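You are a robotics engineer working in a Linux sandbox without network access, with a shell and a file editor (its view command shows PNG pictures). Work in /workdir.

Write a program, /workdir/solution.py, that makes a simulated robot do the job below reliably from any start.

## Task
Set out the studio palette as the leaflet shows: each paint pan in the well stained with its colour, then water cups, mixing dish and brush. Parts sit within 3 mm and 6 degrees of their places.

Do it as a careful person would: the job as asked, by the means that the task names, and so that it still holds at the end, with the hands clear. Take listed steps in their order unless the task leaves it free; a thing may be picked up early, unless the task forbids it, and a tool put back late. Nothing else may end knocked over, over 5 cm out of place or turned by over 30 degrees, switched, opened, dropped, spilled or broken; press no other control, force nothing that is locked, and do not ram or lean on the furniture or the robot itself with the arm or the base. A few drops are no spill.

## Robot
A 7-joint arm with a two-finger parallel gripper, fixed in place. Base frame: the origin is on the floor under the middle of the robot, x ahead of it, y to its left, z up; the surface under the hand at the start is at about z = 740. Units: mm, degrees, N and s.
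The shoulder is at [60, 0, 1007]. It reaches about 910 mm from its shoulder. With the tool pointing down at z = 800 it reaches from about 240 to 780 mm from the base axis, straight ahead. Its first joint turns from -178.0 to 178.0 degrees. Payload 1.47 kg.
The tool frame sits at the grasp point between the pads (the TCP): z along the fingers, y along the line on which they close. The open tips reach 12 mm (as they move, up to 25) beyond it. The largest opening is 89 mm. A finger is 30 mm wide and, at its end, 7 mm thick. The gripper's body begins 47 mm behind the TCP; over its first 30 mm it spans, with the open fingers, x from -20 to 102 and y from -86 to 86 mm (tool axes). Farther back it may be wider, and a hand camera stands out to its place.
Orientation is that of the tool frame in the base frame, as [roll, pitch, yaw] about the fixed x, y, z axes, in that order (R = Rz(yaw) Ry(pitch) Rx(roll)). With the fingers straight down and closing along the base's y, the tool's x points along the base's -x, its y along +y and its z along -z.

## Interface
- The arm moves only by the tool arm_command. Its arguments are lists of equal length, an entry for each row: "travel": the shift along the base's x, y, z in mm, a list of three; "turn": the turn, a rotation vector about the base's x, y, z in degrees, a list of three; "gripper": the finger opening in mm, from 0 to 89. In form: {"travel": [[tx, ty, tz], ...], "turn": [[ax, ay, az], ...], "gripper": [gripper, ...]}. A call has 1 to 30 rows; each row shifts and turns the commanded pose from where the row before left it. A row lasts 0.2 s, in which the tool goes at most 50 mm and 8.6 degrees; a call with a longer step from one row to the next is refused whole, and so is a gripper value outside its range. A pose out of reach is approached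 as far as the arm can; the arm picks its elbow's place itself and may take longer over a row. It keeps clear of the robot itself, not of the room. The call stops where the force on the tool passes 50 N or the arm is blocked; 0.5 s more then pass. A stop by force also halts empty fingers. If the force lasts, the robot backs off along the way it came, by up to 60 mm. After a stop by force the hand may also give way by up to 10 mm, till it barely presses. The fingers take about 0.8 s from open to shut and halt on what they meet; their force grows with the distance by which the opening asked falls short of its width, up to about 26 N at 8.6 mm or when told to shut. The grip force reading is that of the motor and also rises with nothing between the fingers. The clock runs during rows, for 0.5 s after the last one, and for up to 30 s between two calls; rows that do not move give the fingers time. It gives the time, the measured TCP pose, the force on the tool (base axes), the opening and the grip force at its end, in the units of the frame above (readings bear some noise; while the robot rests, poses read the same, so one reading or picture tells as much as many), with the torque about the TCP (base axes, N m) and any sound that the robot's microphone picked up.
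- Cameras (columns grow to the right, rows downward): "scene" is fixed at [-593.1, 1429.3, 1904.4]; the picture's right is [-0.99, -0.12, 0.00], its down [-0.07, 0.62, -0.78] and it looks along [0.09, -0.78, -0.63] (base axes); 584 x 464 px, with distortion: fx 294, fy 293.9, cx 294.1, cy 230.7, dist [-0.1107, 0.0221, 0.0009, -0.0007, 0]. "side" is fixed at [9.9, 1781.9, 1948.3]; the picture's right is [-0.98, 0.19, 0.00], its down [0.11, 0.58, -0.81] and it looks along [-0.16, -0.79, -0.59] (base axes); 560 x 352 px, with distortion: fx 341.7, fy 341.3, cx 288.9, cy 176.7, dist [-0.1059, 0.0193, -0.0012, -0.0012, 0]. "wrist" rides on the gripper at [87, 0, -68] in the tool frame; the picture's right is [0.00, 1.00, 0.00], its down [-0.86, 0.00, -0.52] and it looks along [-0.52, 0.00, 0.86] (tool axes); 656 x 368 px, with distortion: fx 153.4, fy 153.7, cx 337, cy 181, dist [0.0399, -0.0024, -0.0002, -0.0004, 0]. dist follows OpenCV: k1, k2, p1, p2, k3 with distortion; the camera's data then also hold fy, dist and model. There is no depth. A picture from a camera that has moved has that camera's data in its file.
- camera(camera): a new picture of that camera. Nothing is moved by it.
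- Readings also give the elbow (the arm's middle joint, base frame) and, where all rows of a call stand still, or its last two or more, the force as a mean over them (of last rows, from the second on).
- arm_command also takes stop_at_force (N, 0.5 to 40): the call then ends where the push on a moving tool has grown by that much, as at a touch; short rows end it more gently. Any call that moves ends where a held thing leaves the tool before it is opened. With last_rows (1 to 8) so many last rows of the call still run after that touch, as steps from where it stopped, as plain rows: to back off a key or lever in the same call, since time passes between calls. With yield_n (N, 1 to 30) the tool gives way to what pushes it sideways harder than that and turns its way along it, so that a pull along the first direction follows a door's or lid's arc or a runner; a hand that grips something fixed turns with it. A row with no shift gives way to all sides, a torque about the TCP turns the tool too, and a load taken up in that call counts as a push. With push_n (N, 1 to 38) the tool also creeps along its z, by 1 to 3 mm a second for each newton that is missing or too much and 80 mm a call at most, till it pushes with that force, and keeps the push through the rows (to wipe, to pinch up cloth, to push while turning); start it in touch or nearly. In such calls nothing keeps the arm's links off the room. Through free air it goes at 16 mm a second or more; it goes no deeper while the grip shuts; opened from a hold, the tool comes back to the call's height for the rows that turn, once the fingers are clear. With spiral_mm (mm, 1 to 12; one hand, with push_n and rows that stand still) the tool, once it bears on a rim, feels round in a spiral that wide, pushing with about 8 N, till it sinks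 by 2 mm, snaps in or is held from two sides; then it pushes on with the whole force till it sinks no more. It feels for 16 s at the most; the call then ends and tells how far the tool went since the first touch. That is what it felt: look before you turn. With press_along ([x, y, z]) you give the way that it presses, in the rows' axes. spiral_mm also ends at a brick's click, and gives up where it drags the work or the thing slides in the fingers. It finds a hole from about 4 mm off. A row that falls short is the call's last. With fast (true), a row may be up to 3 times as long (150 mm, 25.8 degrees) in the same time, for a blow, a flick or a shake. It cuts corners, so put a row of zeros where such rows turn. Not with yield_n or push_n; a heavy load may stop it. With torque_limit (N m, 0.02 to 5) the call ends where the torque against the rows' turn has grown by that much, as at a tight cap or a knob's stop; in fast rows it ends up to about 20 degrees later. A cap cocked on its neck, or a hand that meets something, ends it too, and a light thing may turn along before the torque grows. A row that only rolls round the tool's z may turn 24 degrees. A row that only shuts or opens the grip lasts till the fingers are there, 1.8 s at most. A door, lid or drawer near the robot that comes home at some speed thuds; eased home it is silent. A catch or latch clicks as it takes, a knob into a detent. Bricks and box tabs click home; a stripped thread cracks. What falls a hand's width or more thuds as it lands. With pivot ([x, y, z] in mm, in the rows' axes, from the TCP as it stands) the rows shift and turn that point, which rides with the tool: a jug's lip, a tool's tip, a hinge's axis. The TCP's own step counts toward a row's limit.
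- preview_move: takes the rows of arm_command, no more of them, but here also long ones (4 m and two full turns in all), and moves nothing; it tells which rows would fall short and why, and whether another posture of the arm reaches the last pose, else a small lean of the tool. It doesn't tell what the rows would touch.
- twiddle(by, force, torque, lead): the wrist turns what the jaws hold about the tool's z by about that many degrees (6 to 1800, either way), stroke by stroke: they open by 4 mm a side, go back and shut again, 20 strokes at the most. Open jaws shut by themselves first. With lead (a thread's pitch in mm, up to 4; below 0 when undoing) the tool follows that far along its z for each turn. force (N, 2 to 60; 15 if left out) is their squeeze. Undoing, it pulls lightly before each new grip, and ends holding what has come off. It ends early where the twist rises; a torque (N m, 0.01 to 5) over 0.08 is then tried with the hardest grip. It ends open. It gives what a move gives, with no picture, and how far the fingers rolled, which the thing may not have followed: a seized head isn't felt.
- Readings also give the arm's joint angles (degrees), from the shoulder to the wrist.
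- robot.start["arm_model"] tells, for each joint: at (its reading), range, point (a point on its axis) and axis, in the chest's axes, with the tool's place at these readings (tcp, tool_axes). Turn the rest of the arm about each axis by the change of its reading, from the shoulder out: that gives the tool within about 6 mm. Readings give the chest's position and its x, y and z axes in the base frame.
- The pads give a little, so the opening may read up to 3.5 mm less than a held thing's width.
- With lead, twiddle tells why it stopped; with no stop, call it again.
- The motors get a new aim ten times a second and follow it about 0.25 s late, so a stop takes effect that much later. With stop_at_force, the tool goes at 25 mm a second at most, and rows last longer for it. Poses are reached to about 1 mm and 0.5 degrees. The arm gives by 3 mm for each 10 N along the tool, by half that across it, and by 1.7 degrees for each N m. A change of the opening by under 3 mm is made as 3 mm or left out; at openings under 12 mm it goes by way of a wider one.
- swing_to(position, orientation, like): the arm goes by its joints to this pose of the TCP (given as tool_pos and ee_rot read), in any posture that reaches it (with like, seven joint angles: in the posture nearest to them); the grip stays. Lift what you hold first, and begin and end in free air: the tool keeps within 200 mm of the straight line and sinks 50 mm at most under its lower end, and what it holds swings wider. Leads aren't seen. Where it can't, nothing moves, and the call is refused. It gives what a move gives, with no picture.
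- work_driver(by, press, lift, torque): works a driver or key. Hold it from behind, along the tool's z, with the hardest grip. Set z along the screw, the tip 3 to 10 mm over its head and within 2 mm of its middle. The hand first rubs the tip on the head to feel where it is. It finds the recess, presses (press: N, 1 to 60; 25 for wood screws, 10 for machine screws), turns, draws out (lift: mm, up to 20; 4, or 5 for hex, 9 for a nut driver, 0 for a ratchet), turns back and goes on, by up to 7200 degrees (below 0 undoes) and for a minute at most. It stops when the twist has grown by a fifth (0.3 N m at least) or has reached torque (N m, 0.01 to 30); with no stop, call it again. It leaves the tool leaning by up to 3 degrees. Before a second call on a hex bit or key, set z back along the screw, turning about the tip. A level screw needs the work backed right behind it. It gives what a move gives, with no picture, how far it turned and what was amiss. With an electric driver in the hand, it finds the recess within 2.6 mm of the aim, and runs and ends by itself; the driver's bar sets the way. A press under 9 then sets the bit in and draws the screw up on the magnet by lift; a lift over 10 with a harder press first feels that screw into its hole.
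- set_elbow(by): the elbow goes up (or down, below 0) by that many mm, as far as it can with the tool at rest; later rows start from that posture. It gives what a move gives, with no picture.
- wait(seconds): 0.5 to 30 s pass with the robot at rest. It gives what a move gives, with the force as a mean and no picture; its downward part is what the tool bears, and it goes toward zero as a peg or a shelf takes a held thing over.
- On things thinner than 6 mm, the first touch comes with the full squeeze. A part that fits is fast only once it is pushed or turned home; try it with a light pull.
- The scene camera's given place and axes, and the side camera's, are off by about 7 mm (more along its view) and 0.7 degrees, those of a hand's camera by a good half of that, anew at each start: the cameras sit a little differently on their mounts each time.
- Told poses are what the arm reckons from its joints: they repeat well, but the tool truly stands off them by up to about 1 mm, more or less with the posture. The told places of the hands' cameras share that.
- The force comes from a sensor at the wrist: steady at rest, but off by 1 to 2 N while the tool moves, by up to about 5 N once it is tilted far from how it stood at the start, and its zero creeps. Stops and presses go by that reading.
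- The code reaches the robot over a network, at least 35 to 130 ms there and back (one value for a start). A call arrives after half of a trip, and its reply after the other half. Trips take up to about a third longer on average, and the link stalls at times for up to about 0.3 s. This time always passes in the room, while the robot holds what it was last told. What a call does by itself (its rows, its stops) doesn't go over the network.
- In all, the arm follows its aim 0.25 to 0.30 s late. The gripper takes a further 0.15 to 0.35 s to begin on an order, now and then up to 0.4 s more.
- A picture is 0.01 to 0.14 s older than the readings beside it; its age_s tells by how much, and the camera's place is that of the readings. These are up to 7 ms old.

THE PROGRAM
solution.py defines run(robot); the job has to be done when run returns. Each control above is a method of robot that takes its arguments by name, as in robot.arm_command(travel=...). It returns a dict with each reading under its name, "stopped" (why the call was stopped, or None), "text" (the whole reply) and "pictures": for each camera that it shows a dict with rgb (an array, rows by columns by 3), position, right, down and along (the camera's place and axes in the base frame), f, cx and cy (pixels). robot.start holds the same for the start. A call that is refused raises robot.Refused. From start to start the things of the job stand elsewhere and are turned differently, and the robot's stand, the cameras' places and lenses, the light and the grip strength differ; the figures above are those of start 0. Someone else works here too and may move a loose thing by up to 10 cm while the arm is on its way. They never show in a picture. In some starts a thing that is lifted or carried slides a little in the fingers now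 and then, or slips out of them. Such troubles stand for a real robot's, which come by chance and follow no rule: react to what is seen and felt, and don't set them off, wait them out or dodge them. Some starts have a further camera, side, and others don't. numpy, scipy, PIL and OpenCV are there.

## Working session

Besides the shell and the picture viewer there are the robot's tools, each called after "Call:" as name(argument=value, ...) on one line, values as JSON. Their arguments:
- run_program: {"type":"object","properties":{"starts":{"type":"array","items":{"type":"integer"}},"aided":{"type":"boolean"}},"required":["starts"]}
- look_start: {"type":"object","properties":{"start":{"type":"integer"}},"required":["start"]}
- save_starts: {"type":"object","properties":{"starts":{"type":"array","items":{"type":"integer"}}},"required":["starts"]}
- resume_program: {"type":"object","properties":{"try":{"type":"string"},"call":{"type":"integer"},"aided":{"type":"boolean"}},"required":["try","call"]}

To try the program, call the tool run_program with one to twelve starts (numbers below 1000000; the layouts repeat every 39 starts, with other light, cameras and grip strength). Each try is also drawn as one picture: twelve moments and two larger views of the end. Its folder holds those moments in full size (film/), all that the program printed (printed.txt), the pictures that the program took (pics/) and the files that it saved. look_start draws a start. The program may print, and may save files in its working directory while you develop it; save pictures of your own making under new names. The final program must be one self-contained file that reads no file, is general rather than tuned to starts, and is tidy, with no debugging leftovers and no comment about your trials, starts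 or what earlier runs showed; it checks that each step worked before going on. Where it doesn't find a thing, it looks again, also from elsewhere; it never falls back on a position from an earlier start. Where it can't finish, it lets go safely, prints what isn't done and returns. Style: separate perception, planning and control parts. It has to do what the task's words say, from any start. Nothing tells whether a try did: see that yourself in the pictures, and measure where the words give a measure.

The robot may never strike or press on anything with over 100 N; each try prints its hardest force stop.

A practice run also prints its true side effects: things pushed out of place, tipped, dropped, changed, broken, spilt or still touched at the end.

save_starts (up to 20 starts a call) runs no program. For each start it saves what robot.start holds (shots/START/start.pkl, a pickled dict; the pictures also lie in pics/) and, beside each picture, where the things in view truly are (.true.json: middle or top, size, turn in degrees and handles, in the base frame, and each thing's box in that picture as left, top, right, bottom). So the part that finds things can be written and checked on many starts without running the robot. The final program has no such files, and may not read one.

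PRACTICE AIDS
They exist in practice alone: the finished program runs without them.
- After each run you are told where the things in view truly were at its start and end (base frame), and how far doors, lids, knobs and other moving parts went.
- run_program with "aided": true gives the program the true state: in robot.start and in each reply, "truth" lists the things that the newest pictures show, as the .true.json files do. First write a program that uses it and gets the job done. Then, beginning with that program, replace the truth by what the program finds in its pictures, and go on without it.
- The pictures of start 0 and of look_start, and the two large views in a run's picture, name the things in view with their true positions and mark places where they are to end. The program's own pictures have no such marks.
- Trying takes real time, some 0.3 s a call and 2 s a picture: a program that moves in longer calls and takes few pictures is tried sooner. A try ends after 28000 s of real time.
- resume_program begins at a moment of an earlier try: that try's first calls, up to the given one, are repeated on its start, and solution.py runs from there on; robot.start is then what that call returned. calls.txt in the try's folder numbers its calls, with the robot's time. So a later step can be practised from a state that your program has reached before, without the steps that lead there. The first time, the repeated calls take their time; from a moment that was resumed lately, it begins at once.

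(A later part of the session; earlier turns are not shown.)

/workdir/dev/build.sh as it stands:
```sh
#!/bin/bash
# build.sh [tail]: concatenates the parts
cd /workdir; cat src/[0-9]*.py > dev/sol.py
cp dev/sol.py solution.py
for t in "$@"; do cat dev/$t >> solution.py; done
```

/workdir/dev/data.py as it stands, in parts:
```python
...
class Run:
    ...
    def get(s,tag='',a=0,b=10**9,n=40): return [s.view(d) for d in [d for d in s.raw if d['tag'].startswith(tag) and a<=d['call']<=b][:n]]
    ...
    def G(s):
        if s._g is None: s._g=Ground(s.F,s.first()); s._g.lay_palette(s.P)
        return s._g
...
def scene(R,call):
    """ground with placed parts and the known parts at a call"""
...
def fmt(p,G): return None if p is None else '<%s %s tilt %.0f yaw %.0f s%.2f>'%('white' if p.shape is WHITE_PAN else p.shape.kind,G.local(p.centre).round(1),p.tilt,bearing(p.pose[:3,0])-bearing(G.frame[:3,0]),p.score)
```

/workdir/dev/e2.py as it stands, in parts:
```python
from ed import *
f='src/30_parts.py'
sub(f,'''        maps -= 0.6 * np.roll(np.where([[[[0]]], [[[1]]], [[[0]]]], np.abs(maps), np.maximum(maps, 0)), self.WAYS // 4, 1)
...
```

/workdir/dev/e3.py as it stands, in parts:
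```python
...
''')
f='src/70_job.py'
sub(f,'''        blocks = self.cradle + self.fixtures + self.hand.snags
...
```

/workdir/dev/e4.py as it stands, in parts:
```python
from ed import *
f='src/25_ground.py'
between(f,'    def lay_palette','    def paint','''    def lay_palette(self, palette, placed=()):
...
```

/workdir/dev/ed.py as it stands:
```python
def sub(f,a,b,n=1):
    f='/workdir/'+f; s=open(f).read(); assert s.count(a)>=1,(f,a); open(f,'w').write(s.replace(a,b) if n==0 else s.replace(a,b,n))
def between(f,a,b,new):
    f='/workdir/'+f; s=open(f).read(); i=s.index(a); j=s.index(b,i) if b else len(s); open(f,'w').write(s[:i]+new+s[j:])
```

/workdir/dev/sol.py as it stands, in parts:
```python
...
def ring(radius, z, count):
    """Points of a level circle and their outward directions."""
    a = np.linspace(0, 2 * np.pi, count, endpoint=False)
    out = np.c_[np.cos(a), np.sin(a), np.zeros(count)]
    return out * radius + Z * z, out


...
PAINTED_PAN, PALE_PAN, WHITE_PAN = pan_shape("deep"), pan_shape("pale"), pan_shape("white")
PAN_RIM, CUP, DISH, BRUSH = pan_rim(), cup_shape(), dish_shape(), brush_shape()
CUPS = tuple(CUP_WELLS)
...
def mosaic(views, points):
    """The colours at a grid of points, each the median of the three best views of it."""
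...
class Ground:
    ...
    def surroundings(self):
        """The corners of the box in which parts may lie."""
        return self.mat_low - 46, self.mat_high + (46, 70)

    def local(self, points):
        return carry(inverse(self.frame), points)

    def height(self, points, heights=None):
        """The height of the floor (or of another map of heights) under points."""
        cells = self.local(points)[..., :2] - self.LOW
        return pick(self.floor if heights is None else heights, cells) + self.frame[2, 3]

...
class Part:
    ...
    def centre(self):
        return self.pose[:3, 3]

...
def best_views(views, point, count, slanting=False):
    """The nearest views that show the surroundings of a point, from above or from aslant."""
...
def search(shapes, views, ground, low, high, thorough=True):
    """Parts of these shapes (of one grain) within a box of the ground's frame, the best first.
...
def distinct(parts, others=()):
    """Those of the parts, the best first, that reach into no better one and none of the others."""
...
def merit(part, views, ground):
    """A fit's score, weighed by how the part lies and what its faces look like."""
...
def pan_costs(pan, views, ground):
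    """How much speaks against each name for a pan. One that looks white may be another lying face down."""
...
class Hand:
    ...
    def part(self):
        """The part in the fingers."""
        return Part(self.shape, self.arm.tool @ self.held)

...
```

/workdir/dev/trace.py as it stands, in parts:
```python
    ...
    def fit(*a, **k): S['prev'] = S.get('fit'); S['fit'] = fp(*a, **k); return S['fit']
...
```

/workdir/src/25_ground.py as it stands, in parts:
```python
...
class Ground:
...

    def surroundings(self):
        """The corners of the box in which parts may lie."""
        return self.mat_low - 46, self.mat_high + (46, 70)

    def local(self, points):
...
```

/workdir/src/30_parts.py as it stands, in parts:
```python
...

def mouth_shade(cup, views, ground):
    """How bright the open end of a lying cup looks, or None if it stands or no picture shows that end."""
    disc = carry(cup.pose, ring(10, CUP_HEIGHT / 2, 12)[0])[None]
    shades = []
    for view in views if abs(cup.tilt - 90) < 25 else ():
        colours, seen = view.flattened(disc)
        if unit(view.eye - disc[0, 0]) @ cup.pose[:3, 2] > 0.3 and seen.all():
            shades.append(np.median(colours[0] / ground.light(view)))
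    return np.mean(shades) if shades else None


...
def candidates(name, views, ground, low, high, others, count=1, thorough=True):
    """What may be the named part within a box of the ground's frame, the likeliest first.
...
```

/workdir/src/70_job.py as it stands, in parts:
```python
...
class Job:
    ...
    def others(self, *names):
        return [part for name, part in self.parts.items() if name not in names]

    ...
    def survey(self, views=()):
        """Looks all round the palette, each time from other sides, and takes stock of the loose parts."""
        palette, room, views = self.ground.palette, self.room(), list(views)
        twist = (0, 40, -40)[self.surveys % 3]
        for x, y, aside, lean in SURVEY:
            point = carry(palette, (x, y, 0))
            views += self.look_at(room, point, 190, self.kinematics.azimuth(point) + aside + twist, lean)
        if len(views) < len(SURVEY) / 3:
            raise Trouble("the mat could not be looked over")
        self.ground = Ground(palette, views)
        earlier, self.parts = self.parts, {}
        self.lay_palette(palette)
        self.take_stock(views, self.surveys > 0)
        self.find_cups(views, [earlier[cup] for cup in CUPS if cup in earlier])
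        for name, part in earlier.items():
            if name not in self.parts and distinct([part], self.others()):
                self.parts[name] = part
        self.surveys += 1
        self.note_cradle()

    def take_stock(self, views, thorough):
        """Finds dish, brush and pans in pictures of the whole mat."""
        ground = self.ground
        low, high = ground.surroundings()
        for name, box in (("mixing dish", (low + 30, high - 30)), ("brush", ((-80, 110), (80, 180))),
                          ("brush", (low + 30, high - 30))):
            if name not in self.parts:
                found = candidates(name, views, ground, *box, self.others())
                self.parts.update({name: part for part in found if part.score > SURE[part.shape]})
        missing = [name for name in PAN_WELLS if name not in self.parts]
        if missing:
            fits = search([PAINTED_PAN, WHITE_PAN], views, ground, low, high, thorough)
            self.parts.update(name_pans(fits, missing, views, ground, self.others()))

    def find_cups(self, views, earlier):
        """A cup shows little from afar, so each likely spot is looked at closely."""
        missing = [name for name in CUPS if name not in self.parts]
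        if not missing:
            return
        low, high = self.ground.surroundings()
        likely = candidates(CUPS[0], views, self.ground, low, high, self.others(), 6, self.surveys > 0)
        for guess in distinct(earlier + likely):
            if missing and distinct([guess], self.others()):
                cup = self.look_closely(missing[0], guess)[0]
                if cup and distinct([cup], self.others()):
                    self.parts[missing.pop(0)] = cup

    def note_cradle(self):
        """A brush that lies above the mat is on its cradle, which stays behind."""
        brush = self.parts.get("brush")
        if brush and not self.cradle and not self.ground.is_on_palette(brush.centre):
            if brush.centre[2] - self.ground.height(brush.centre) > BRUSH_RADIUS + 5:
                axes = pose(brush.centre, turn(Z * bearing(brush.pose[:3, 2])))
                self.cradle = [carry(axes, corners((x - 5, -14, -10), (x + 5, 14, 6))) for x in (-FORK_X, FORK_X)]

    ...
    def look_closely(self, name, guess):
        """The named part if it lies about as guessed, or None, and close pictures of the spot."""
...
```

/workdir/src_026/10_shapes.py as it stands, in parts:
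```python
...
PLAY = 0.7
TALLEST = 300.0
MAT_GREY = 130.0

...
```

View /workdir/view/a.png

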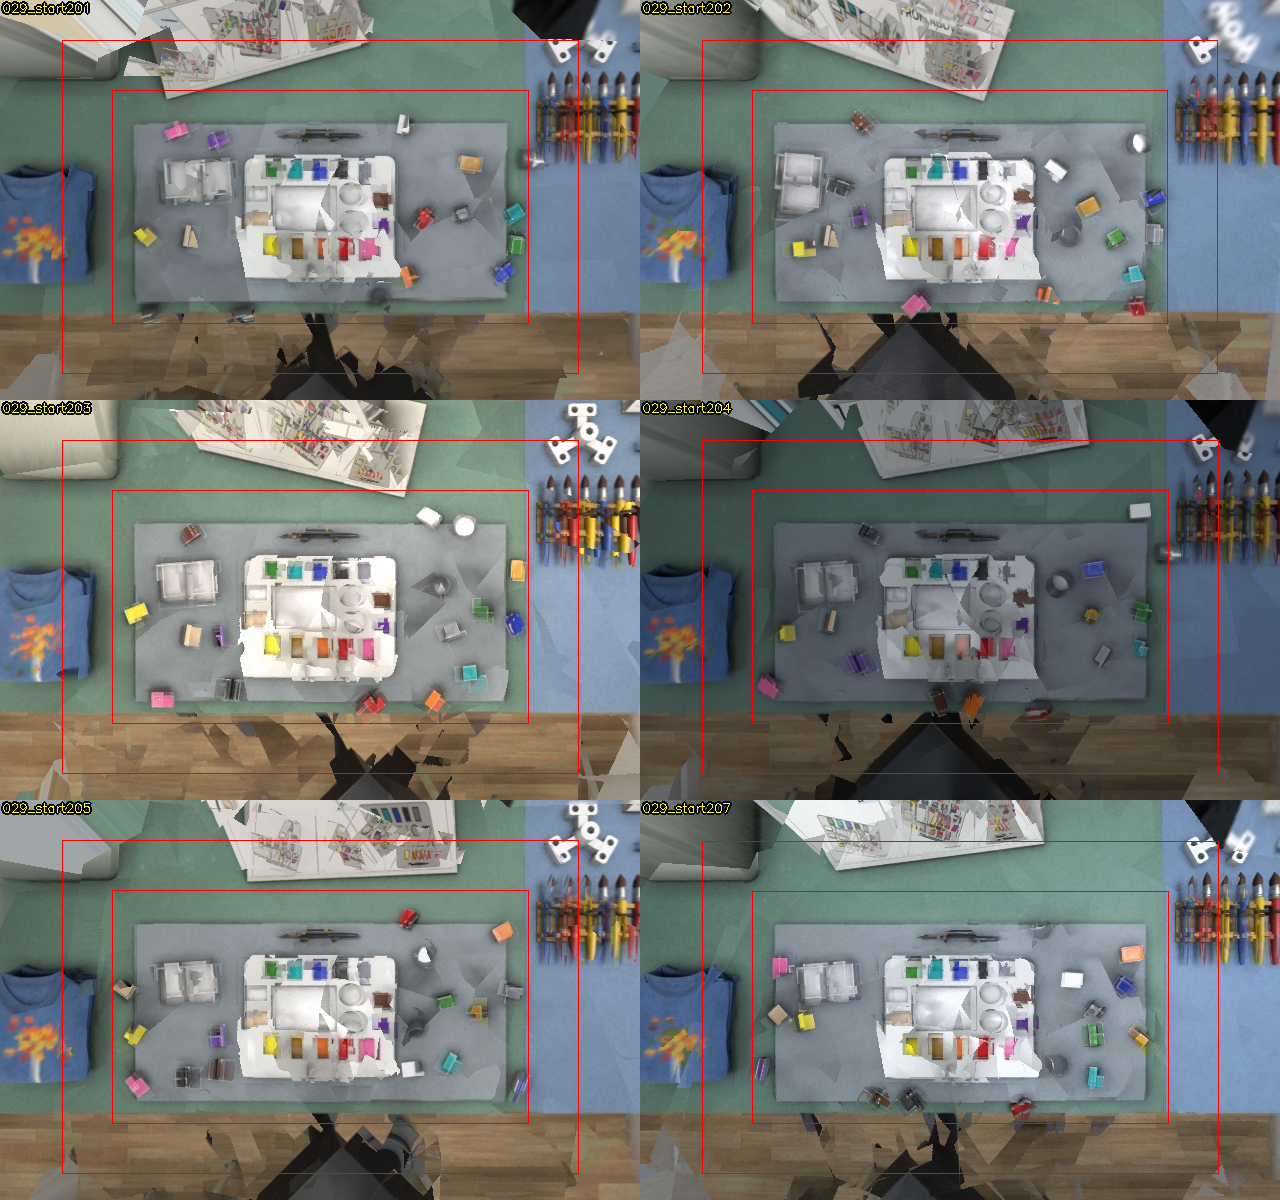

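```bash
cd /workdir/dev && export OMP_NUM_THREADS=1 && cat > t_w2.py <<'E'
from data import *
import sys
def rough(part,views,G):
    around=part.centre+ring(part.shape.radius+14,0,48)[0]; around[:,2]=G.height(around)
    c,seen=mosaic(views,around[None]); tone=np.log(c[0]+30); 
    d=tone-np.roll(tone,1,0); j=np.linalg.norm(d-0.6*d.mean(1,keepdims=True),axis=1)
    hue=tone-0.7*tone.mean(1,keepdims=True); m=np.linalg.norm(hue-np.median(hue,0),axis=1)
    return 'jump %.2f med %.2f'%((j>0.08).mean(),(m>0.15).mean())
for spec in sys.argv[1:]:
    r,a,b=spec.split(','); R=Run(r); G=R.G; views=R.get('survey',int(a),int(b),15)
    lo,hi=G.surroundings()
    def outside(f): s=G.local(f.centre)[:2]; return ((s<lo)|(s>hi)).any()
    fits=[f for f in search([CUP],views,G,lo-100,hi+100) if f.score>0.18]; fits.sort(key=lambda f:-merit(f,views,G))
    for f in [f for f in distinct(fits) if outside(f) or (f.centre[2]-G.frame[2,3]<-2 and f.score>.28)][:6]: print(r[4:],'out' if outside(f) else 'IN ',fmt(f,G),'m%.2f'%merit(f,views,G),rough(f,views,G))
    fits=distinct([f for f in search([PAINTED_PAN,WHITE_PAN],views,G,lo-100,hi+100) if f.score>0.3])
    for f in fits:
        if outside(f) or G.height(f.centre)-G.frame[2,3]<-20:
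            c=pan_costs(f,best_views(views,f.centre,5),G); n=min(c,key=c.get); cost=c[n]+14*max(0,.55-f.score)
            if cost<6: print(r[4:],'out' if outside(f) else 'IN ',fmt(f,G),n,'%.1f'%cost,rough(f,views,G))
E
(python3 t_w2.py 029_start200,137,181 029_start200,767,811 > /tmp/w1 &  python3 t_w2.py 029_start201,0,75 029_start204,0,75 > /tmp/w2; wait); cat /tmp/w1 /tmp/w2
```

```text
start200 IN  <cup [132.6 211.7  -4.4] tilt 94 yaw -84 s0.35> m0.35 jump 0.00 med 0.00
start200 out <cup [269.5 299.7  -6.2] tilt 92 yaw 212 s0.35> m0.34 jump 0.06 med 0.00
start200 out <cup [513.2 106.3  -3.8] tilt 78 yaw 3 s0.34> m0.34 jump 0.46 med 0.46
start200 out <cup [507.  167.5  -2.2] tilt 89 yaw 26 s0.33> m0.33 jump 0.83 med 0.88
start200 out <cup [479.1 225.6  -5.5] tilt 94 yaw 159 s0.31> m0.31 jump 0.60 med 0.62
start200 out <cup [450.2 162.3  -6. ] tilt 90 yaw -63 s0.30> m0.30 jump 0.54 med 0.73
start200 IN  <pan [391.2 -41.5 -15.4] tilt 1 yaw 92 s0.58> green 0.4 jump 0.19 med 0.08
start200 IN  <white [383.4  35.1  -9. ] tilt 19 yaw 139 s0.54> grey 0.5 jump 0.12 med 0.00
start200 out <white [488.2 161.3 -12.1] tilt 6 yaw 177 s0.52> brown 0.9 jump 0.88 med 0.77
start200 out <white [519.7 161.1 -11.9] tilt 5 yaw 176 s0.51> gold 2.6 jump 0.81 med 0.71
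start200 out <white [516.8 112.3  -9.7] tilt 6 yaw 179 s0.44> brown 3.7 jump 0.50 med 0.42
start200 out <white [485.9 112.4  -9.5] tilt 6 yaw 176 s0.42> brown 5.1 jump 0.46 med 0.42
start200 out <white [456.  129.6  -7. ] tilt 56 yaw 8 s0.40> grey 3.3 jump 0.52 med 0.42
start200 out <white [468.  307.4  -7.8] tilt 89 yaw 31 s0.40> white 2.5 jump 0.15 med 0.12
start200 out <white [447.4 162.7 -13.9] tilt 79 yaw 189 s0.38> blue 4.1 jump 0.54 med 0.65
start200 out <white [503.  215.1 -10.4] tilt 79 yaw 188 s0.38> beige 5.5 jump 0.79 med 0.83
start200 out <white [451.6 207.2 -10.6] tilt 100 yaw 15 s0.35> blue 5.3 jump 0.52 med 0.42
start200 IN  <white [132.8 214.7  -7.4] tilt 95 yaw 9 s0.34> white 3.8 jump 0.00 med 0.00
start200 out <white [427.8 158.5  -4.6] tilt 76 yaw -95 s0.30> blue 5.6 jump 0.48 med 0.42
start200 out <cup [-516.8   65.4   -4.8] tilt 93 yaw -96 s0.26> m0.36 jump 0.33 med 0.83
start200 out <cup [518.4 299.   -5. ] tilt 92 yaw 204 s0.34> m0.34 jump 0.38 med 0.42
start200 out <cup [515.  167.5  -5.7] tilt 89 yaw 3 s0.33> m0.33 jump 0.83 med 0.75
start200 out <cup [268.9 298.6  -5.5] tilt 91 yaw -86 s0.33> m0.33 jump 0.04 med 0.00
start200 out <cup [451.4 163.1  -3.8] tilt 98 yaw 170 s0.27> m0.27 jump 0.60 med 0.60
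start200 out <cup [484.6 199.6  -5.4] tilt 89 yaw -32 s0.24> m0.24 jump 0.75 med 0.90
start200 out <white [495.7 162.   -5.5] tilt 56 yaw 180 s0.47> gold 3.2 jump 0.92 med 0.92
start200 out <white [523.4 129.5 -15.2] tilt 2 yaw 181 s0.43> black 5.2 jump 0.65 med 0.69
start200 out <white [472.  304.9 -19.5] tilt 2 yaw 210 s0.42> white 2.4 jump 0.10 med 0.21
start200 out <pan [473.5 160.9 -17.1] tilt 82 yaw 218 s0.41> red 3.4 jump 0.77 med 0.65
start200 out <white [505.5 216.8 -12.7] tilt 73 yaw 175 s0.41> beige 3.4 jump 0.71 med 0.90
start200 out <white [524.9 187.3 -16.7] tilt 3 yaw 182 s0.39> brown 4.2 jump 0.90 med 0.90
start200 out <white [493.3 128.4 -16.9] tilt 8 yaw 181 s0.37> red 4.9 jump 0.67 med 0.90
start200 out <white [440.7 216.1 -11.2] tilt 73 yaw 170 s0.36> blue 5.7 jump 0.44 med 0.52
start200 out <white [527.7 304.8  -8.8] tilt 99 yaw 20 s0.36> white 2.8 jump 0.33 med 0.50
start200 out <pan [474.8 205.5 -13.7] tilt 63 yaw -3 s0.35> red 4.5 jump 0.77 med 0.77
start200 out <white [455.7 185.6  -8.8] tilt 68 yaw -1 s0.30> brown 5.2 jump 0.60 med 0.79
start201 out <cup [-488.3   63.2   -3.2] tilt 99 yaw -130 s0.24> m0.34 jump 0.17 med 0.46
start201 IN  <cup [414.1  99.9  -4.4] tilt 91 yaw -110 s0.31> m0.31 jump 0.19 med 0.23
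start201 out <cup [513.2 290.9  -4.6] tilt 91 yaw 198 s0.31> m0.31 jump 0.42 med 0.33
start201 out <cup [502.1 216.1  -5.4] tilt 90 yaw -90 s0.30> m0.30 jump 0.83 med 0.92
start201 out <cup [468.3 211.   -3.5] tilt 85 yaw 82 s0.29> m0.29 jump 0.60 med 0.81
start201 out <cup [525.7 132.6  -5.2] tilt 94 yaw 203 s0.24> m0.24 jump 0.73 med 0.96
start201 IN  <pan [-154.8 -206.   -11.6] tilt 90 yaw 161 s0.62> black 0.4 jump 0.31 med 0.29
start201 IN  <pan [-340.  -204.3  -11. ] tilt 89 yaw -103 s0.60> brown 0.5 jump 0.15 med 0.44
start201 IN  <pan [387.   -7.9  -9.4] tilt 17 yaw 120 s0.57> teal 0.5 jump 0.25 med 0.06
start201 IN  <pan [391.5 -67.9 -15.9] tilt 3 yaw 173 s0.53> green 0.7 jump 0.19 med 0.04
start201 out <white [488.1 162.7 -12.8] tilt 4 yaw 180 s0.47> brown 2.4 jump 0.85 med 0.71
start201 out <white [519.9 116.8 -12.6] tilt 5 yaw 183 s0.44> grey 3.5 jump 0.44 med 0.42
start201 out <white [520.5 162.7 -13.8] tilt 4 yaw 181 s0.43> gold 2.8 jump 0.90 med 0.65
start201 out <white [455.8 162.4 -11.7] tilt 5 yaw 180 s0.41> brown 3.7 jump 0.65 med 0.77
start201 out <white [488.8 117.  -12.5] tilt 3 yaw 181 s0.41> grey 4.2 jump 0.46 med 0.40
start201 out <white [467.7 302.4 -16.6] tilt 3 yaw 211 s0.37> white 3.1 jump 0.27 med 0.29
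start201 out <white [468.7 215.9 -10.1] tilt 76 yaw 165 s0.35> white 3.7 jump 0.62 med 0.85
start201 out <white [525.  221.4 -16.6] tilt 4 yaw 181 s0.34> grey 4.8 jump 0.79 med 0.90
start201 out <white [ 35.3 313.  -14.5] tilt 101 yaw 92 s0.33> white 4.2 jump 0.29 med 0.25
start201 out <white [440.8 216.8 -11.5] tilt 80 yaw 164 s0.33> grey 5.9 jump 0.56 med 0.38
start201 out <white [503.5 217.8 -12.4] tilt 79 yaw 166 s0.33> beige 4.8 jump 0.83 med 0.90
start201 out <pan [435.9 123.  -12.7] tilt 88 yaw 52 s0.31> blue 5.3 jump 0.48 med 0.46
start201 out <white [526.  301.8  -8.4] tilt 102 yaw 68 s0.31> white 3.9 jump 0.54 med 0.52
start201 out <white [-14.5 293.4 -15.4] tilt 82 yaw -66 s0.31> white 4.5 jump 0.15 med 0.35
start204 IN  <cup [407.9 111.8  -3.4] tilt 90 yaw -94 s0.40> m0.40 jump 0.23 med 0.15
start204 out <cup [476.6 215.8  -5.4] tilt 87 yaw 33 s0.27> m0.27 jump 0.75 med 0.75
start204 out <cup [-99.7 267.6  -4.1] tilt 87 yaw 106 s0.26> m0.26 jump 0.17 med 0.42
start204 out <cup [510.8 170.3  -5. ] tilt 86 yaw 17 s0.26> m0.26 jump 0.83 med 0.85
start204 out <cup [447.7 315.1  -5.2] tilt 89 yaw -55 s0.24> m0.24 jump 0.29 med 0.33
start204 out <cup [ 73.9 297.9  -3.5] tilt 82 yaw 104 s0.23> m0.23 jump 0.21 med 0.44
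start204 IN  <white [355.4 193.3 -15.6] tilt 3 yaw 95 s0.65> white 1.1 jump 0.06 med 0.00
start204 IN  <pan [-380.3 -148.3   -9.5] tilt 24 yaw 64 s0.50> pink 1.6 jump 0.08 med 0.02
start204 out <white [517.9 133.   -9.3] tilt 5 yaw 182 s0.49> white 3.9 jump 0.71 med 0.94
start204 IN  <pan [ 159.5 -202.2  -10.3] tilt 89 yaw -105 s0.47> red 1.7 jump 0.35 med 0.50
start204 out <white [486.7 163.   -9.6] tilt 5 yaw 181 s0.47> brown 2.4 jump 0.88 med 0.83
start204 out <white [472.  307.  -16.6] tilt 3 yaw 214 s0.46> white 1.8 jump 0.21 med 0.23
start204 out <white [507.9 182.  -11.8] tilt 76 yaw 183 s0.39> gold 3.9 jump 0.71 med 0.71
start204 out <white [471.4 217.8  -9.2] tilt 76 yaw 171 s0.36> beige 5.5 jump 0.69 med 0.81
start204 out <white [461.3 132.8 -14.2] tilt 79 yaw -8 s0.34> black 5.5 jump 0.65 med 0.58
start204 out <white [508.2 218.  -10.7] tilt 85 yaw 187 s0.33> beige 4.4 jump 0.75 med 0.96
start204 out <pan [435.8 131.7 -10.3] tilt 86 yaw 36 s0.32> blue 5.1 jump 0.54 med 0.38
start204 out <white [182.1 313.3 -14.6] tilt 10 yaw 98 s0.32> white 4.2 jump 0.33 med 0.23
start204 out <white [-97.  274.3  -4.4] tilt 98 yaw 172 s0.31> beige 5.5 jump 0.17 med 0.23
```

```bash
cd /workdir/dev && export OMP_NUM_THREADS=1 && python3 - <<'E'
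from ed import *
sub('src/25_ground.py','''    def surroundings(self):
        """The corners of the box in which parts may lie."""
        return self.mat_low - 46, self.mat_high + (46, 70)
''','''    def surroundings(self, wide=False):
        """The corners of the box in which parts lie, or of the wide one into which someone may have moved them."""
        return self.mat_low - 46 - MOVED * wide, self.mat_high + (46, 70) + MOVED * wide
''')
sub('src/10_shapes.py','TALLEST = 300.0\n','TALLEST, MOVED = 300.0, 100.0\n')
sub('src/30_parts.py','''def mouth_shade(''','''def stands_apart(part, views, ground):
    """The farther out a fit lies, where other things stand, the plainer the table round it has to be."""
    (low, high), spot = ground.surroundings(), ground.local(part.centre)[:2]
    beyond = max(*(low - spot), *(spot - high))
    if beyond < 0:
        return True
    around = ring(part.shape.radius + 14, ground.height(part.centre), 48)[0] + part.centre * (1, 1, 0)
    tone = np.log(mosaic(views, around[None])[0][0] + 30)
    hue = tone - 0.7 * tone.mean(1, keepdims=True)
    odd = np.linalg.norm(hue - np.median(hue, 0), axis=1) > 0.15
    return odd.mean() < np.interp(beyond, (0, 50), (0.45, 0.1))


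def mouth_shade(''')
sub('src/70_job.py','''            fits = search([PAINTED_PAN, WHITE_PAN], views, ground, low, high, thorough)
''','''            fits = search([PAINTED_PAN, WHITE_PAN], views, ground, *ground.surroundings(thorough), thorough)
            fits = [fit for fit in fits if fit.score > 0.2 and stands_apart(fit, views, ground)]
''')
between('src/70_job.py','    def find_cups(self','    def note_cradle','''    def find_cups(self, views, thorough, earlier):
        """A cup shows little from afar, so each likely spot is looked at closely."""
        ground, missing = self.ground, [name for name in CUPS if name not in self.parts]
        if not missing:
            return
        box, count = ground.surroundings(thorough), 24 if thorough else 6
        likely = [guess for guess in candidates(CUPS[0], views, ground, *box, self.others(), count, thorough)
                  if stands_apart(guess, views, ground)]
        for guess in distinct(earlier + likely[:6]):
            if missing and distinct([guess], self.others()):
                cup = self.look_closely(missing[0], guess)[0]
                if cup and distinct([cup], self.others()):
                    self.parts[missing.pop(0)] = cup

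''')
sub('src/70_job.py','self.find_cups(views, [earlier','self.find_cups(views, self.surveys > 0, [earlier')
E
grep -n -A3 "def note_cradle" ../src/70_job.py | head; ./build.sh; cat > t_w.py <<'E'
from data import *
import sys
R=Run('029_start200')
for a,b in [((137,181),(650,694)),((767,811),(884,930))][int(sys.argv[1])]:
    views=R.get('survey',a,b,15)
    G,parts,placed=scene(R,a); t=time.time()
    c=candidates(CUPS[0],views,G,*G.surroundings(True),list(parts.values()),24,True)
    print(a,[fmt(f,G) for f in c if stands_apart(f,views,G)][:6],len(c),round(time.time()-t))
E
(python3 t_w.py 0 > /tmp/w1 & python3 t_w.py 1 > /tmp/w2; wait); cat /tmp/w1 /tmp/w2
```

```text
169:    def note_cradle(self):
170-        """A brush that lies above the mat is on its cradle, which stays behind."""
171-        brush = self.parts.get("brush")
172-        if brush and not self.cradle and not self.ground.is_on_palette(brush.centre):
137 ['<cup [270.7 299.7  -5. ] tilt 90 yaw 191 s0.30>', '<cup [-354.6   25.4    6.9] tilt 83 yaw 1 s0.32>', '<cup [47.8 72.9 12. ] tilt 90 yaw 180 s0.19>', '<cup [ 62.4 129.1   6. ] tilt 90 yaw -5 s0.23>', '<cup [-356.3 -139.4    6. ] tilt 90 yaw 87 s0.24>', '<cup [-47.5 132.6   6. ] tilt 90 yaw 6 s0.21>'] 24 38
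650 ['<cup [269.2 299.   -5. ] tilt 90 yaw 12 s0.36>', '<cup [81.6 96.8 27.3] tilt 97 yaw -84 s0.18>', '<cup [38.7 -7.3 20.8] tilt 61 yaw -129 s0.44>', '<cup [-143.6   42.9   22.8] tilt 90 yaw 181 s0.18>', '<cup [ -30.  -107.8   25.3] tilt 88 yaw -104 s0.19>', '<cup [ 2.4 71.  29.2] tilt 17 yaw 46 s0.28>'] 24 25
767 ['<cup [269.2 298.5  -5. ] tilt 90 yaw 193 s0.29>', '<cup [-166.5   73.7   15.3] tilt 69 yaw 1 s0.25>', '<cup [ 132.8 -145.5   20.4] tilt 74 yaw 90 s0.11>', '<cup [ 48.4 118.6  15.2] tilt 83 yaw -80 s0.19>', '<cup [-43.6 121.8   6. ] tilt 90 yaw 177 s0.16>', '<cup [ 61.2 156.1   6. ] tilt 90 yaw 200 s0.19>'] 24 25
884 ['<cup [270.3 299.6  -5.1] tilt 90 yaw 191 s0.33>', '<cup [-354.4   20.1    7.9] tilt 81 yaw 172 s0.34>', '<cup [ 66.2 129.3   6. ] tilt 90 yaw 175 s0.25>', '<cup [ -20.  -225.9   -5. ] tilt 90 yaw 197 s0.20>', '<cup [-356.7 -140.5    6. ] tilt 90 yaw 90 s0.23>', '<cup [-51.6 132.3   6. ] tilt 90 yaw 185 s0.22>'] 24 23
```

```bash
cd /workdir/dev && ./build.sh log.py trace.py && cd .. && python3 -c "import solution"
```

```text
(no output)
```

Call:
run_program(starts=[200,208,209,210,211,212,213,214])

```text
start 200: the program ran to its end; ended at 981 s after 752 calls; force stops 0; side effects: none; picture: runs/030_start200/film.png
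truly, at the start (base frame, mm): green paint pan middle [541.0, 102.0, 748.0], turned -133.0 degrees; teal paint pan middle [390.0, 126.0, 759.0], turned -52.0 degrees; blue paint pan middle [518.0, 159.0, 759.0], turned 46.0 degrees; black paint pan middle [-42.0, 532.0, 759.0], turned -71.0 degrees; grey paint pan middle [589.0, 162.0, 755.0], turned -87.0 degrees; brown paint pan middle [204.0, 684.0, 759.0], turned 122.0 degrees; purple paint pan middle [270.0, 625.0, 759.0], turned -77.0 degrees; pink paint pan middle [105.0, 717.0, 759.0], turned 133.0 degrees; red paint pan middle [332.0, 131.0, 759.0], turned -51.0 degrees; orange paint pan middle [232.0, 233.0, 759.0], turned 59.0 degrees; gold paint pan middle [523.0, 266.0, 759.0], turned -13.0 degrees; yellow paint pan middle [30.0, 627.0, 759.0], turned 117.0 degrees; beige paint pan middle [91.0, 564.0, 759.0], turned 170.0 degrees; white paint pan middle [351.0, 190.0, 759.0], turned -78.0 degrees; mixing dish middle [145.0, 633.0, 766.0], turned -41.0 degrees; small water cup middle [536.0, 465.0, 759.0], turned -42.0 degrees
truly, at the end (base frame, mm): teal paint pan middle [311.0, 490.0, 765.0], turned -45.0 degrees; blue paint pan middle [345.0, 457.0, 765.0], turned 135.0 degrees; black paint pan middle [377.0, 425.0, 765.0], turned -45.0 degrees; grey paint pan middle [410.0, 392.0, 765.0], turned -45.0 degrees; brown paint pan middle [396.0, 337.0, 765.0], turned -135.0 degrees; purple paint pan middle [363.0, 304.0, 765.0], turned 45.0 degrees; pink paint pan middle [308.0, 291.0, 765.0], turned 135.0 degrees; red paint pan middle [276.0, 323.0, 765.0], turned -45.0 degrees; orange paint pan middle [243.0, 356.0, 765.0], turned 135.0 degrees; gold paint pan middle [211.0, 388.0, 765.0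], turned -45.0 degrees; yellow paint pan middle [178.0, 421.0, 765.0], turned 135.0 degrees; beige paint pan middle [191.0, 477.0, 765.0], turned 45.0 degrees; white paint pan middle [224.0, 509.0, 765.0], turned -136.0 degrees; mixing dish middle [273.0, 428.0, 772.0], turned -45.0 degrees; small water cup middle [355.0, 379.0, 774.0], turned -34.0 degrees; small water cup middle [322.0, 345.0, 774.0], turned 106.0 degrees
The palette is set out.
1190s #752 take:blue the part is not in the fingers #149; put_home:blue the arm was stopped on its way #176; put_home:mixing dish the arm was stopped on its way #661

start 208: the program ran to its end; ended at 898 s after 691 calls; force stops 0; side effects: none; picture: runs/030_start208/film.png
truly, at the start (base frame, mm): green paint pan middle [590.0, 238.0, 759.0], turned 135.0 degrees; teal paint pan middle [526.0, 14.0, 748.0], turned -39.0 degrees; blue paint pan middle [497.0, 117.0, 759.0], turned 115.0 degrees; black paint pan middle [124.0, 335.0, 759.0], turned -94.0 degrees; grey paint pan middle [583.0, 165.0, 759.0], turned -81.0 degrees; brown paint pan middle [45.0, 403.0, 759.0], turned 121.0 degrees; purple paint pan middle [265.0, 633.0, 759.0], turned 161.0 degrees; pink paint pan middle [-8.0, 472.0, 759.0], turned 22.0 degrees; red paint pan middle [378.0, 141.0, 759.0], turned -161.0 degrees; orange paint pan middle [441.0, 10.0, 759.0], turned 79.0 degrees; gold paint pan middle [464.0, 71.0, 759.0], turned -128.0 degrees; yellow paint pan middle [24.0, 605.0, 755.0], turned 74.0 degrees; beige paint pan middle [95.0, 495.0, 759.0], turned -10.0 degrees; white paint pan middle [276.0, 180.0, 759.0], turned -148.0 degrees; mixing dish middle [180.0, 598.0, 766.0], turned -41.0 degrees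; small water cup middle [535.0, 377.0, 768.0], turned 157.0 degrees
truly, at the end (base frame, mm): green paint pan middle [314.0, 487.0, 765.0], turned 135.0 degrees; teal paint pan middle [347.0, 455.0, 765.0], turned -45.0 degrees; blue paint pan middle [379.0, 422.0, 765.0], turned -45.0 degrees; black paint pan middle [412.0, 390.0, 765.0], turned -45.0 degrees; grey paint pan middle [445.0, 357.0, 765.0], turned -45.0 degrees; brown paint pan middle [431.0, 302.0, 765.0], turned 45.0 degrees; purple paint pan middle [399.0, 268.0, 765.0], turned -135.0 degrees; pink paint pan middle [343.0, 256.0, 765.0], turned -45.0 degrees; red paint pan middle [311.0, 288.0, 765.0], turned 135.0 degrees; orange paint pan middle [278.0, 321.0, 765.0], turned 135.0 degrees; gold paint pan middle [246.0, 353.0, 765.0], turned -45.0 degrees; yellow paint pan middle [213.0, 386.0, 765.0], turned -45.0 degrees; beige paint pan middle [226.0, 441.0, 765.0], turned 45.0 degrees; white paint pan middle [259.0, 473.0, 765.0], turned -135.0 degrees; mixing dish middle [308.0, 393.0, 772.0], turned -45.0 degrees; small water cup middle [357.0, 310.0, 774.0], turned -159.0 degrees
The palette is set out.
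1271s #691 survey missing ['second cup'] #132; survey missing [] #189; put_home:beige the arm was stopped on its way #336; short 3.0 red #527

start 209: the program ran to its end; ended at 832 s after 641 calls; force stops 0; side effects: none; picture: runs/030_start209/film.png
truly, at the start (base frame, mm): green paint pan middle [327.0, -411.0, 748.0], turned 69.0 degrees; teal paint pan middle [402.0, -410.0, 753.0], turned -168.0 degrees; blue paint pan middle [365.0, -287.0, 759.0], turned 117.0 degrees; black paint pan middle [278.0, 131.0, 759.0], turned -133.0 degrees; grey paint pan middle [424.0, -306.0, 759.0], turned 2.0 degrees; brown paint pan middle [608.0, 162.0, 759.0], turned 165.0 degrees; purple paint pan middle [318.0, 190.0, 759.0], turned -118.0 degrees; pink paint pan middle [332.0, 322.0, 759.0], turned -19.0 degrees; red paint pan middle [637.0, -271.0, 748.0], turned 174.0 degrees; orange paint pan middle [245.0, -210.0, 753.0], turned -167.0 degrees; gold paint pan middle [478.0, -318.0, 759.0], turned -2.0 degrees; yellow paint pan middle [375.0, 363.0, 755.0], turned -174.0 degrees; beige paint pan middle [452.0, 333.0, 759.0], turned -91.0 degrees; white paint pan middle [556.0, -299.0, 759.0], turned 144.0 degrees; mixing dish middle [500.0, 245.0, 766.0], turned -86.0 degrees; small water cup middle [586.0, -200.0, 768.0], turned -58.0 degrees
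truly, at the end (base frame, mm): green paint pan middle [517.0, 72.0, 765.0], turned 90.0 degrees; teal paint pan middle [517.0, 27.0, 765.0], turned 90.0 degrees; blue paint pan middle [517.0, -20.0, 765.0], turned 90.0 degrees; black paint pan middle [517.0, -66.0, 765.0], turned 90.0 degrees; grey paint pan middle [518.0, -111.0, 765.0], turned 90.0 degrees; brown paint pan middle [468.0, -142.0, 765.0], turned 0.0 degrees; purple paint pan middle [422.0, -141.0, 765.0], turned 0.0 degrees; pink paint pan middle [373.0, -112.0, 765.0], turned -90.0 degrees; red paint pan middle [373.0, -66.0, 765.0], turned -90.0 degrees; orange paint pan middle [374.0, -19.0, 765.0], turned -90.0 degrees; gold paint pan middle [373.0, 27.0, 765.0], turned 90.0 degrees; yellow paint pan middle [373.0, 73.0, 765.0], turned 90.0 degrees; beige paint pan middle [422.0, 102.0, 765.0], turned -180.0 degrees; white paint pan middle [468.0, 102.0, 765.0], turned -180.0 degrees; mixing dish middle [445.0, 10.0, 772.0], turned -90.0 degrees; small water cup middle [469.0, -84.0, 774.0], turned -43.0 degrees
The palette is set out.
1116s #641

start 210: the program ran to its end; ended at 823 s after 663 calls; force stops 0; side effects: none; picture: runs/030_start210/film.png
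truly, at the start (base frame, mm): green paint pan middle [484.0, 181.0, 759.0], turned -177.0 degrees; teal paint pan middle [567.0, 133.0, 748.0], turned -35.0 degrees; blue paint pan middle [558.0, 206.0, 759.0], turned -47.0 degrees; black paint pan middle [171.0, 391.0, 754.0], turned 50.0 degrees; grey paint pan middle [641.0, 235.0, 759.0], turned 151.0 degrees; brown paint pan middle [16.0, 539.0, 753.0], turned 46.0 degrees; purple paint pan middle [301.0, 730.0, 759.0], turned -143.0 degrees; pink paint pan middle [170.0, 581.0, 759.0], turned -107.0 degrees; red paint pan middle [305.0, 303.0, 759.0], turned 152.0 degrees; orange paint pan middle [429.0, 209.0, 759.0], turned 49.0 degrees; gold paint pan middle [577.0, 267.0, 759.0], turned -126.0 degrees; yellow paint pan middle [73.0, 742.0, 753.0], turned 173.0 degrees; beige paint pan middle [110.0, 680.0, 759.0], turned -60.0 degrees; white paint pan middle [511.0, 353.0, 759.0], turned 51.0 degrees; mixing dish middle [216.0, 704.0, 766.0], turned -41.0 degrees; small water cup middle [555.0, 400.0, 768.0], turned -55.0 degrees
truly, at the end (base frame, mm): green paint pan middle [350.0, 593.0, 765.0], turned 135.0 degrees; teal paint pan middle [383.0, 561.0, 765.0], turned -45.0 degrees; blue paint pan middle [415.0, 528.0, 765.0], turned 135.0 degrees; black paint pan middle [448.0, 496.0, 765.0], turned 136.0 degrees; grey paint pan middle [481.0, 463.0, 765.0], turned -45.0 degrees; brown paint pan middle [467.0, 408.0, 765.0], turned -135.0 degrees; purple paint pan middle [434.0, 374.0, 765.0], turned 46.0 degrees; pink paint pan middle [379.0, 361.0, 765.0], turned 135.0 degrees; red paint pan middle [346.0, 394.0, 765.0], turned 135.0 degrees; orange paint pan middle [314.0, 427.0, 765.0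], turned 135.0 degrees; gold paint pan middle [281.0, 459.0, 765.0], turned -45.0 degrees; yellow paint pan middle [248.0, 492.0, 765.0], turned -45.0 degrees; beige paint pan middle [262.0, 548.0, 765.0], turned -135.0 degrees; white paint pan middle [294.0, 580.0, 765.0], turned 45.0 degrees; mixing dish middle [343.0, 498.0, 772.0], turned -45.0 degrees; small water cup middle [426.0, 450.0, 774.0], turned 21.0 degrees
The palette is set out.
1033s #663

start 211: the program ran to its end; ended at 877 s after 665 calls; force stops 0; side effects: none; picture: runs/030_start211/film.png
truly, at the start (base frame, mm): green paint pan middle [690.0, 148.0, 759.0], turned 93.0 degrees; teal paint pan middle [525.0, 141.0, 759.0], turned -89.0 degrees; blue paint pan middle [608.0, 79.0, 759.0], turned -135.0 degrees; black paint pan middle [188.0, 488.0, 759.0], turned 110.0 degrees; grey paint pan middle [540.0, 47.0, 759.0], turned -46.0 degrees; brown paint pan middle [154.0, 383.0, 759.0], turned 17.0 degrees; purple paint pan middle [320.0, 201.0, 759.0], turned -6.0 degrees; pink paint pan middle [17.0, 525.0, 755.0], turned 45.0 degrees; red paint pan middle [614.0, 387.0, 759.0], turned -166.0 degrees; orange paint pan middle [592.0, 299.0, 759.0], turned 50.0 degrees; gold paint pan middle [605.0, 223.0, 759.0], turned 91.0 degrees; yellow paint pan middle [126.0, 661.0, 753.0], turned 137.0 degrees; beige paint pan middle [149.0, 552.0, 759.0], turned 58.0 degrees; white paint pan middle [670.0, 260.0, 759.0], turned -30.0 degrees; mixing dish middle [251.0, 598.0, 766.0], turned -41.0 degrees; small water cup middle [694.0, 376.0, 759.0], turned 133.0 degrees
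truly, at the end (base frame, mm): green paint pan middle [385.0, 487.0, 765.0], turned -45.0 degrees; teal paint pan middle [418.0, 454.0, 765.0], turned 135.0 degrees; blue paint pan middle [450.0, 422.0, 765.0], turned -45.0 degrees; black paint pan middle [483.0, 390.0, 765.0], turned 135.0 degrees; grey paint pan middle [515.0, 357.0, 765.0], turned 135.0 degrees; brown paint pan middle [502.0, 301.0, 765.0], turned 44.0 degrees; purple paint pan middle [470.0, 269.0, 765.0], turned 45.0 degrees; pink paint pan middle [414.0, 256.0, 765.0], turned -45.0 degrees; red paint pan middle [382.0, 288.0, 765.0], turned 135.0 degrees; orange paint pan middle [349.0, 320.0, 765.0], turned 135.0 degrees; gold paint pan middle [316.0, 353.0, 765.0], turned 135.0 degrees; yellow paint pan middle [284.0, 386.0, 765.0], turned -45.0 degrees; beige paint pan middle [297.0, 441.0, 765.0], turned 45.0 degrees; white paint pan middle [330.0, 474.0, 765.0], turned 45.0 degrees; mixing dish middle [379.0, 393.0, 772.0], turned -45.0 degrees; small water cup middle [428.0, 309.0, 774.0], turned 34.0 degrees
The palette is set out.
1114s #665 take:blue the part is not in the fingers #145; put_home:first cup the arm was stopped on its way #476

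start 212: the program ran to its end; ended at 760 s after 581 calls; force stops 0; side effects: none; picture: runs/030_start212/film.png
truly, at the start (base frame, mm): green paint pan middle [657.0, 166.0, 756.0], turned 78.0 degrees; teal paint pan middle [450.0, 105.0, 759.0], turned -114.0 degrees; blue paint pan middle [560.0, 51.0, 753.0], turned 128.0 degrees; black paint pan middle [2.0, 538.0, 759.0], turned -171.0 degrees; grey paint pan middle [521.0, 16.0, 754.0], turned -154.0 degrees; brown paint pan middle [267.0, 586.0, 759.0], turned -46.0 degrees; purple paint pan middle [197.0, 518.0, 759.0], turned 154.0 degrees; pink paint pan middle [88.0, 429.0, 759.0], turned -47.0 degrees; red paint pan middle [304.0, 150.0, 759.0], turned 156.0 degrees; orange paint pan middle [401.0, 131.0, 759.0], turned -56.0 degrees; gold paint pan middle [529.0, 171.0, 759.0], turned 14.0 degrees; yellow paint pan middle [57.0, 565.0, 759.0], turned -49.0 degrees; beige paint pan middle [110.0, 511.0, 759.0], turned -87.0 degrees; white paint pan middle [544.0, 411.0, 755.0], turned -45.0 degrees; mixing dish middle [141.0, 641.0, 766.0], turned 70.0 degrees; small water cup middle [682.0, 224.0, 768.0], turned 134.0 degrees
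truly, at the end (base frame, mm): green paint pan middle [314.0, 487.0, 765.0], turned -45.0 degrees; teal paint pan middle [347.0, 455.0, 765.0], turned -45.0 degrees; blue paint pan middle [380.0, 422.0, 765.0], turned -45.0 degrees; black paint pan middle [413.0, 390.0, 765.0], turned -45.0 degrees; grey paint pan middle [445.0, 357.0, 765.0], turned -45.0 degrees; brown paint pan middle [432.0, 301.0, 765.0], turned -135.0 degrees; purple paint pan middle [399.0, 269.0, 765.0], turned -135.0 degrees; pink paint pan middle [343.0, 255.0, 765.0], turned -45.0 degrees; red paint pan middle [311.0, 288.0, 765.0], turned 135.0 degrees; orange paint pan middle [278.0, 320.0, 765.0], turned -45.0 degrees; gold paint pan middle [246.0, 353.0, 765.0], turned -45.0 degrees; yellow paint pan middle [213.0, 386.0, 765.0], turned -45.0 degrees; beige paint pan middle [226.0, 441.0, 765.0], turned -135.0 degrees; mixing dish middle [308.0, 392.0, 772.0], turned -45.0 degrees; small water cup middle [392.0, 343.0, 774.0], turned -121.0 degrees; small water cup middle [358.0, 309.0, 774.0], turned 85.0 degrees
The palette is set out.
1003s #581

start 213: the program ran to its end; ended at 820 s after 647 calls; force stops 0; side effects: none; picture: runs/030_start213/film.png
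truly, at the start (base frame, mm): green paint pan middle [616.0, 54.0, 759.0], turned 18.0 degrees; teal paint pan middle [693.0, 32.0, 753.0], turned -38.0 degrees; blue paint pan middle [721.0, 90.0, 757.0], turned -96.0 degrees; black paint pan middle [182.0, 276.0, 759.0], turned -152.0 degrees; grey paint pan middle [542.0, 39.0, 759.0], turned 5.0 degrees; brown paint pan middle [117.0, 394.0, 759.0], turned 101.0 degrees; purple paint pan middle [414.0, 482.0, 759.0], turned 164.0 degrees; pink paint pan middle [203.0, 402.0, 759.0], turned 175.0 degrees; red paint pan middle [581.0, 153.0, 759.0], turned 42.0 degrees; orange paint pan middle [379.0, 55.0, 756.0], turned -28.0 degrees; gold paint pan middle [648.0, 110.0, 759.0], turned 153.0 degrees; yellow paint pan middle [147.0, 593.0, 754.0], turned 36.0 degrees; beige paint pan middle [67.0, 518.0, 748.0], turned -27.0 degrees; white paint pan middle [270.0, 161.0, 755.0], turned 75.0 degrees; mixing dish middle [251.0, 527.0, 766.0], turned -41.0 degrees; small water cup middle [660.0, 262.0, 768.0], turned 165.0 degrees
truly, at the end (base frame, mm): green paint pan middle [385.0, 416.0, 765.0], turned -45.0 degrees; teal paint pan middle [418.0, 384.0, 765.0], turned -45.0 degrees; blue paint pan middle [450.0, 351.0, 765.0], turned 135.0 degrees; black paint pan middle [483.0, 319.0, 765.0], turned -45.0 degrees; grey paint pan middle [515.0, 286.0, 765.0], turned 135.0 degrees; brown paint pan middle [502.0, 230.0, 765.0], turned 45.0 degrees; purple paint pan middle [469.0, 198.0, 765.0], turned -135.0 degrees; pink paint pan middle [414.0, 185.0, 765.0], turned 135.0 degrees; red paint pan middle [381.0, 217.0, 765.0], turned 135.0 degrees; orange paint pan middle [349.0, 249.0, 765.0], turned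 -45.0 degrees; gold paint pan middle [316.0, 282.0, 765.0], turned 135.0 degrees; yellow paint pan middle [283.0, 314.0, 765.0], turned -45.0 degrees; beige paint pan middle [297.0, 371.0, 765.0], turned 45.0 degrees; white paint pan middle [330.0, 403.0, 765.0], turned 45.0 degrees; mixing dish middle [378.0, 322.0, 772.0], turned -45.0 degrees; small water cup middle [428.0, 239.0, 774.0], turned -165.0 degrees
The palette is set out.
1086s #647

start 214: the program ran to its end; ended at 832 s after 652 calls; force stops 0; side effects: none; picture: runs/030_start214/film.png
truly, at the start (base frame, mm): green paint pan middle [437.0, -356.0, 748.0], turned 98.0 degrees; teal paint pan middle [385.0, -267.0, 759.0], turned -179.0 degrees; blue paint pan middle [499.0, -218.0, 759.0], turned 88.0 degrees; black paint pan middle [609.0, 174.0, 759.0], turned 65.0 degrees; grey paint pan middle [328.0, -355.0, 754.0], turned 169.0 degrees; brown paint pan middle [306.0, 294.0, 759.0], turned -117.0 degrees; purple paint pan middle [588.0, 273.0, 759.0], turned -172.0 degrees; pink paint pan middle [316.0, 410.0, 755.0], turned 63.0 degrees; red paint pan middle [270.0, -167.0, 759.0], turned -164.0 degrees; orange paint pan middle [289.0, -230.0, 759.0], turned 9.0 degrees; gold paint pan middle [489.0, -287.0, 759.0], turned -69.0 degrees; yellow paint pan middle [438.0, 411.0, 755.0], turned 180.0 degrees; beige paint pan middle [376.0, 340.0, 759.0], turned 116.0 degrees; white paint pan middle [323.0, -171.0, 759.0], turned 4.0 degrees; mixing dish middle [500.0, 295.0, 766.0], turned -86.0 degrees; small water cup middle [658.0, -311.0, 759.0], turned 88.0 degrees
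truly, at the end (base frame, mm): green paint pan middle [517.0, 122.0, 765.0], turned 90.0 degrees; teal paint pan middle [517.0, 76.0, 765.0], turned 90.0 degrees; blue paint pan middle [517.0, 30.0, 765.0], turned -90.0 degrees; black paint pan middle [517.0, -16.0, 765.0], turned 90.0 degrees; grey paint pan middle [517.0, -62.0, 765.0], turned -90.0 degrees; brown paint pan middle [468.0, -92.0, 765.0], turned 180.0 degrees; purple paint pan middle [422.0, -92.0, 765.0], turned 180.0 degrees; pink paint pan middle [373.0, -62.0, 765.0], turned 90.0 degrees; red paint pan middle [373.0, -16.0, 765.0], turned -90.0 degrees; orange paint pan middle [373.0, 30.0, 765.0], turned 90.0 degrees; gold paint pan middle [373.0, 76.0, 765.0], turned -90.0 degrees; yellow paint pan middle [373.0, 122.0, 765.0], turned 90.0 degrees; beige paint pan middle [422.0, 152.0, 765.0], turned 0.0 degrees; white paint pan middle [467.0, 151.0, 765.0], turned 0.0 degrees; mixing dish middle [445.0, 60.0, 772.0], turned -90.0 degrees; small water cup middle [421.0, -34.0, 774.0], turned 113.0 degrees
The palette is set out.
1103s #652
```

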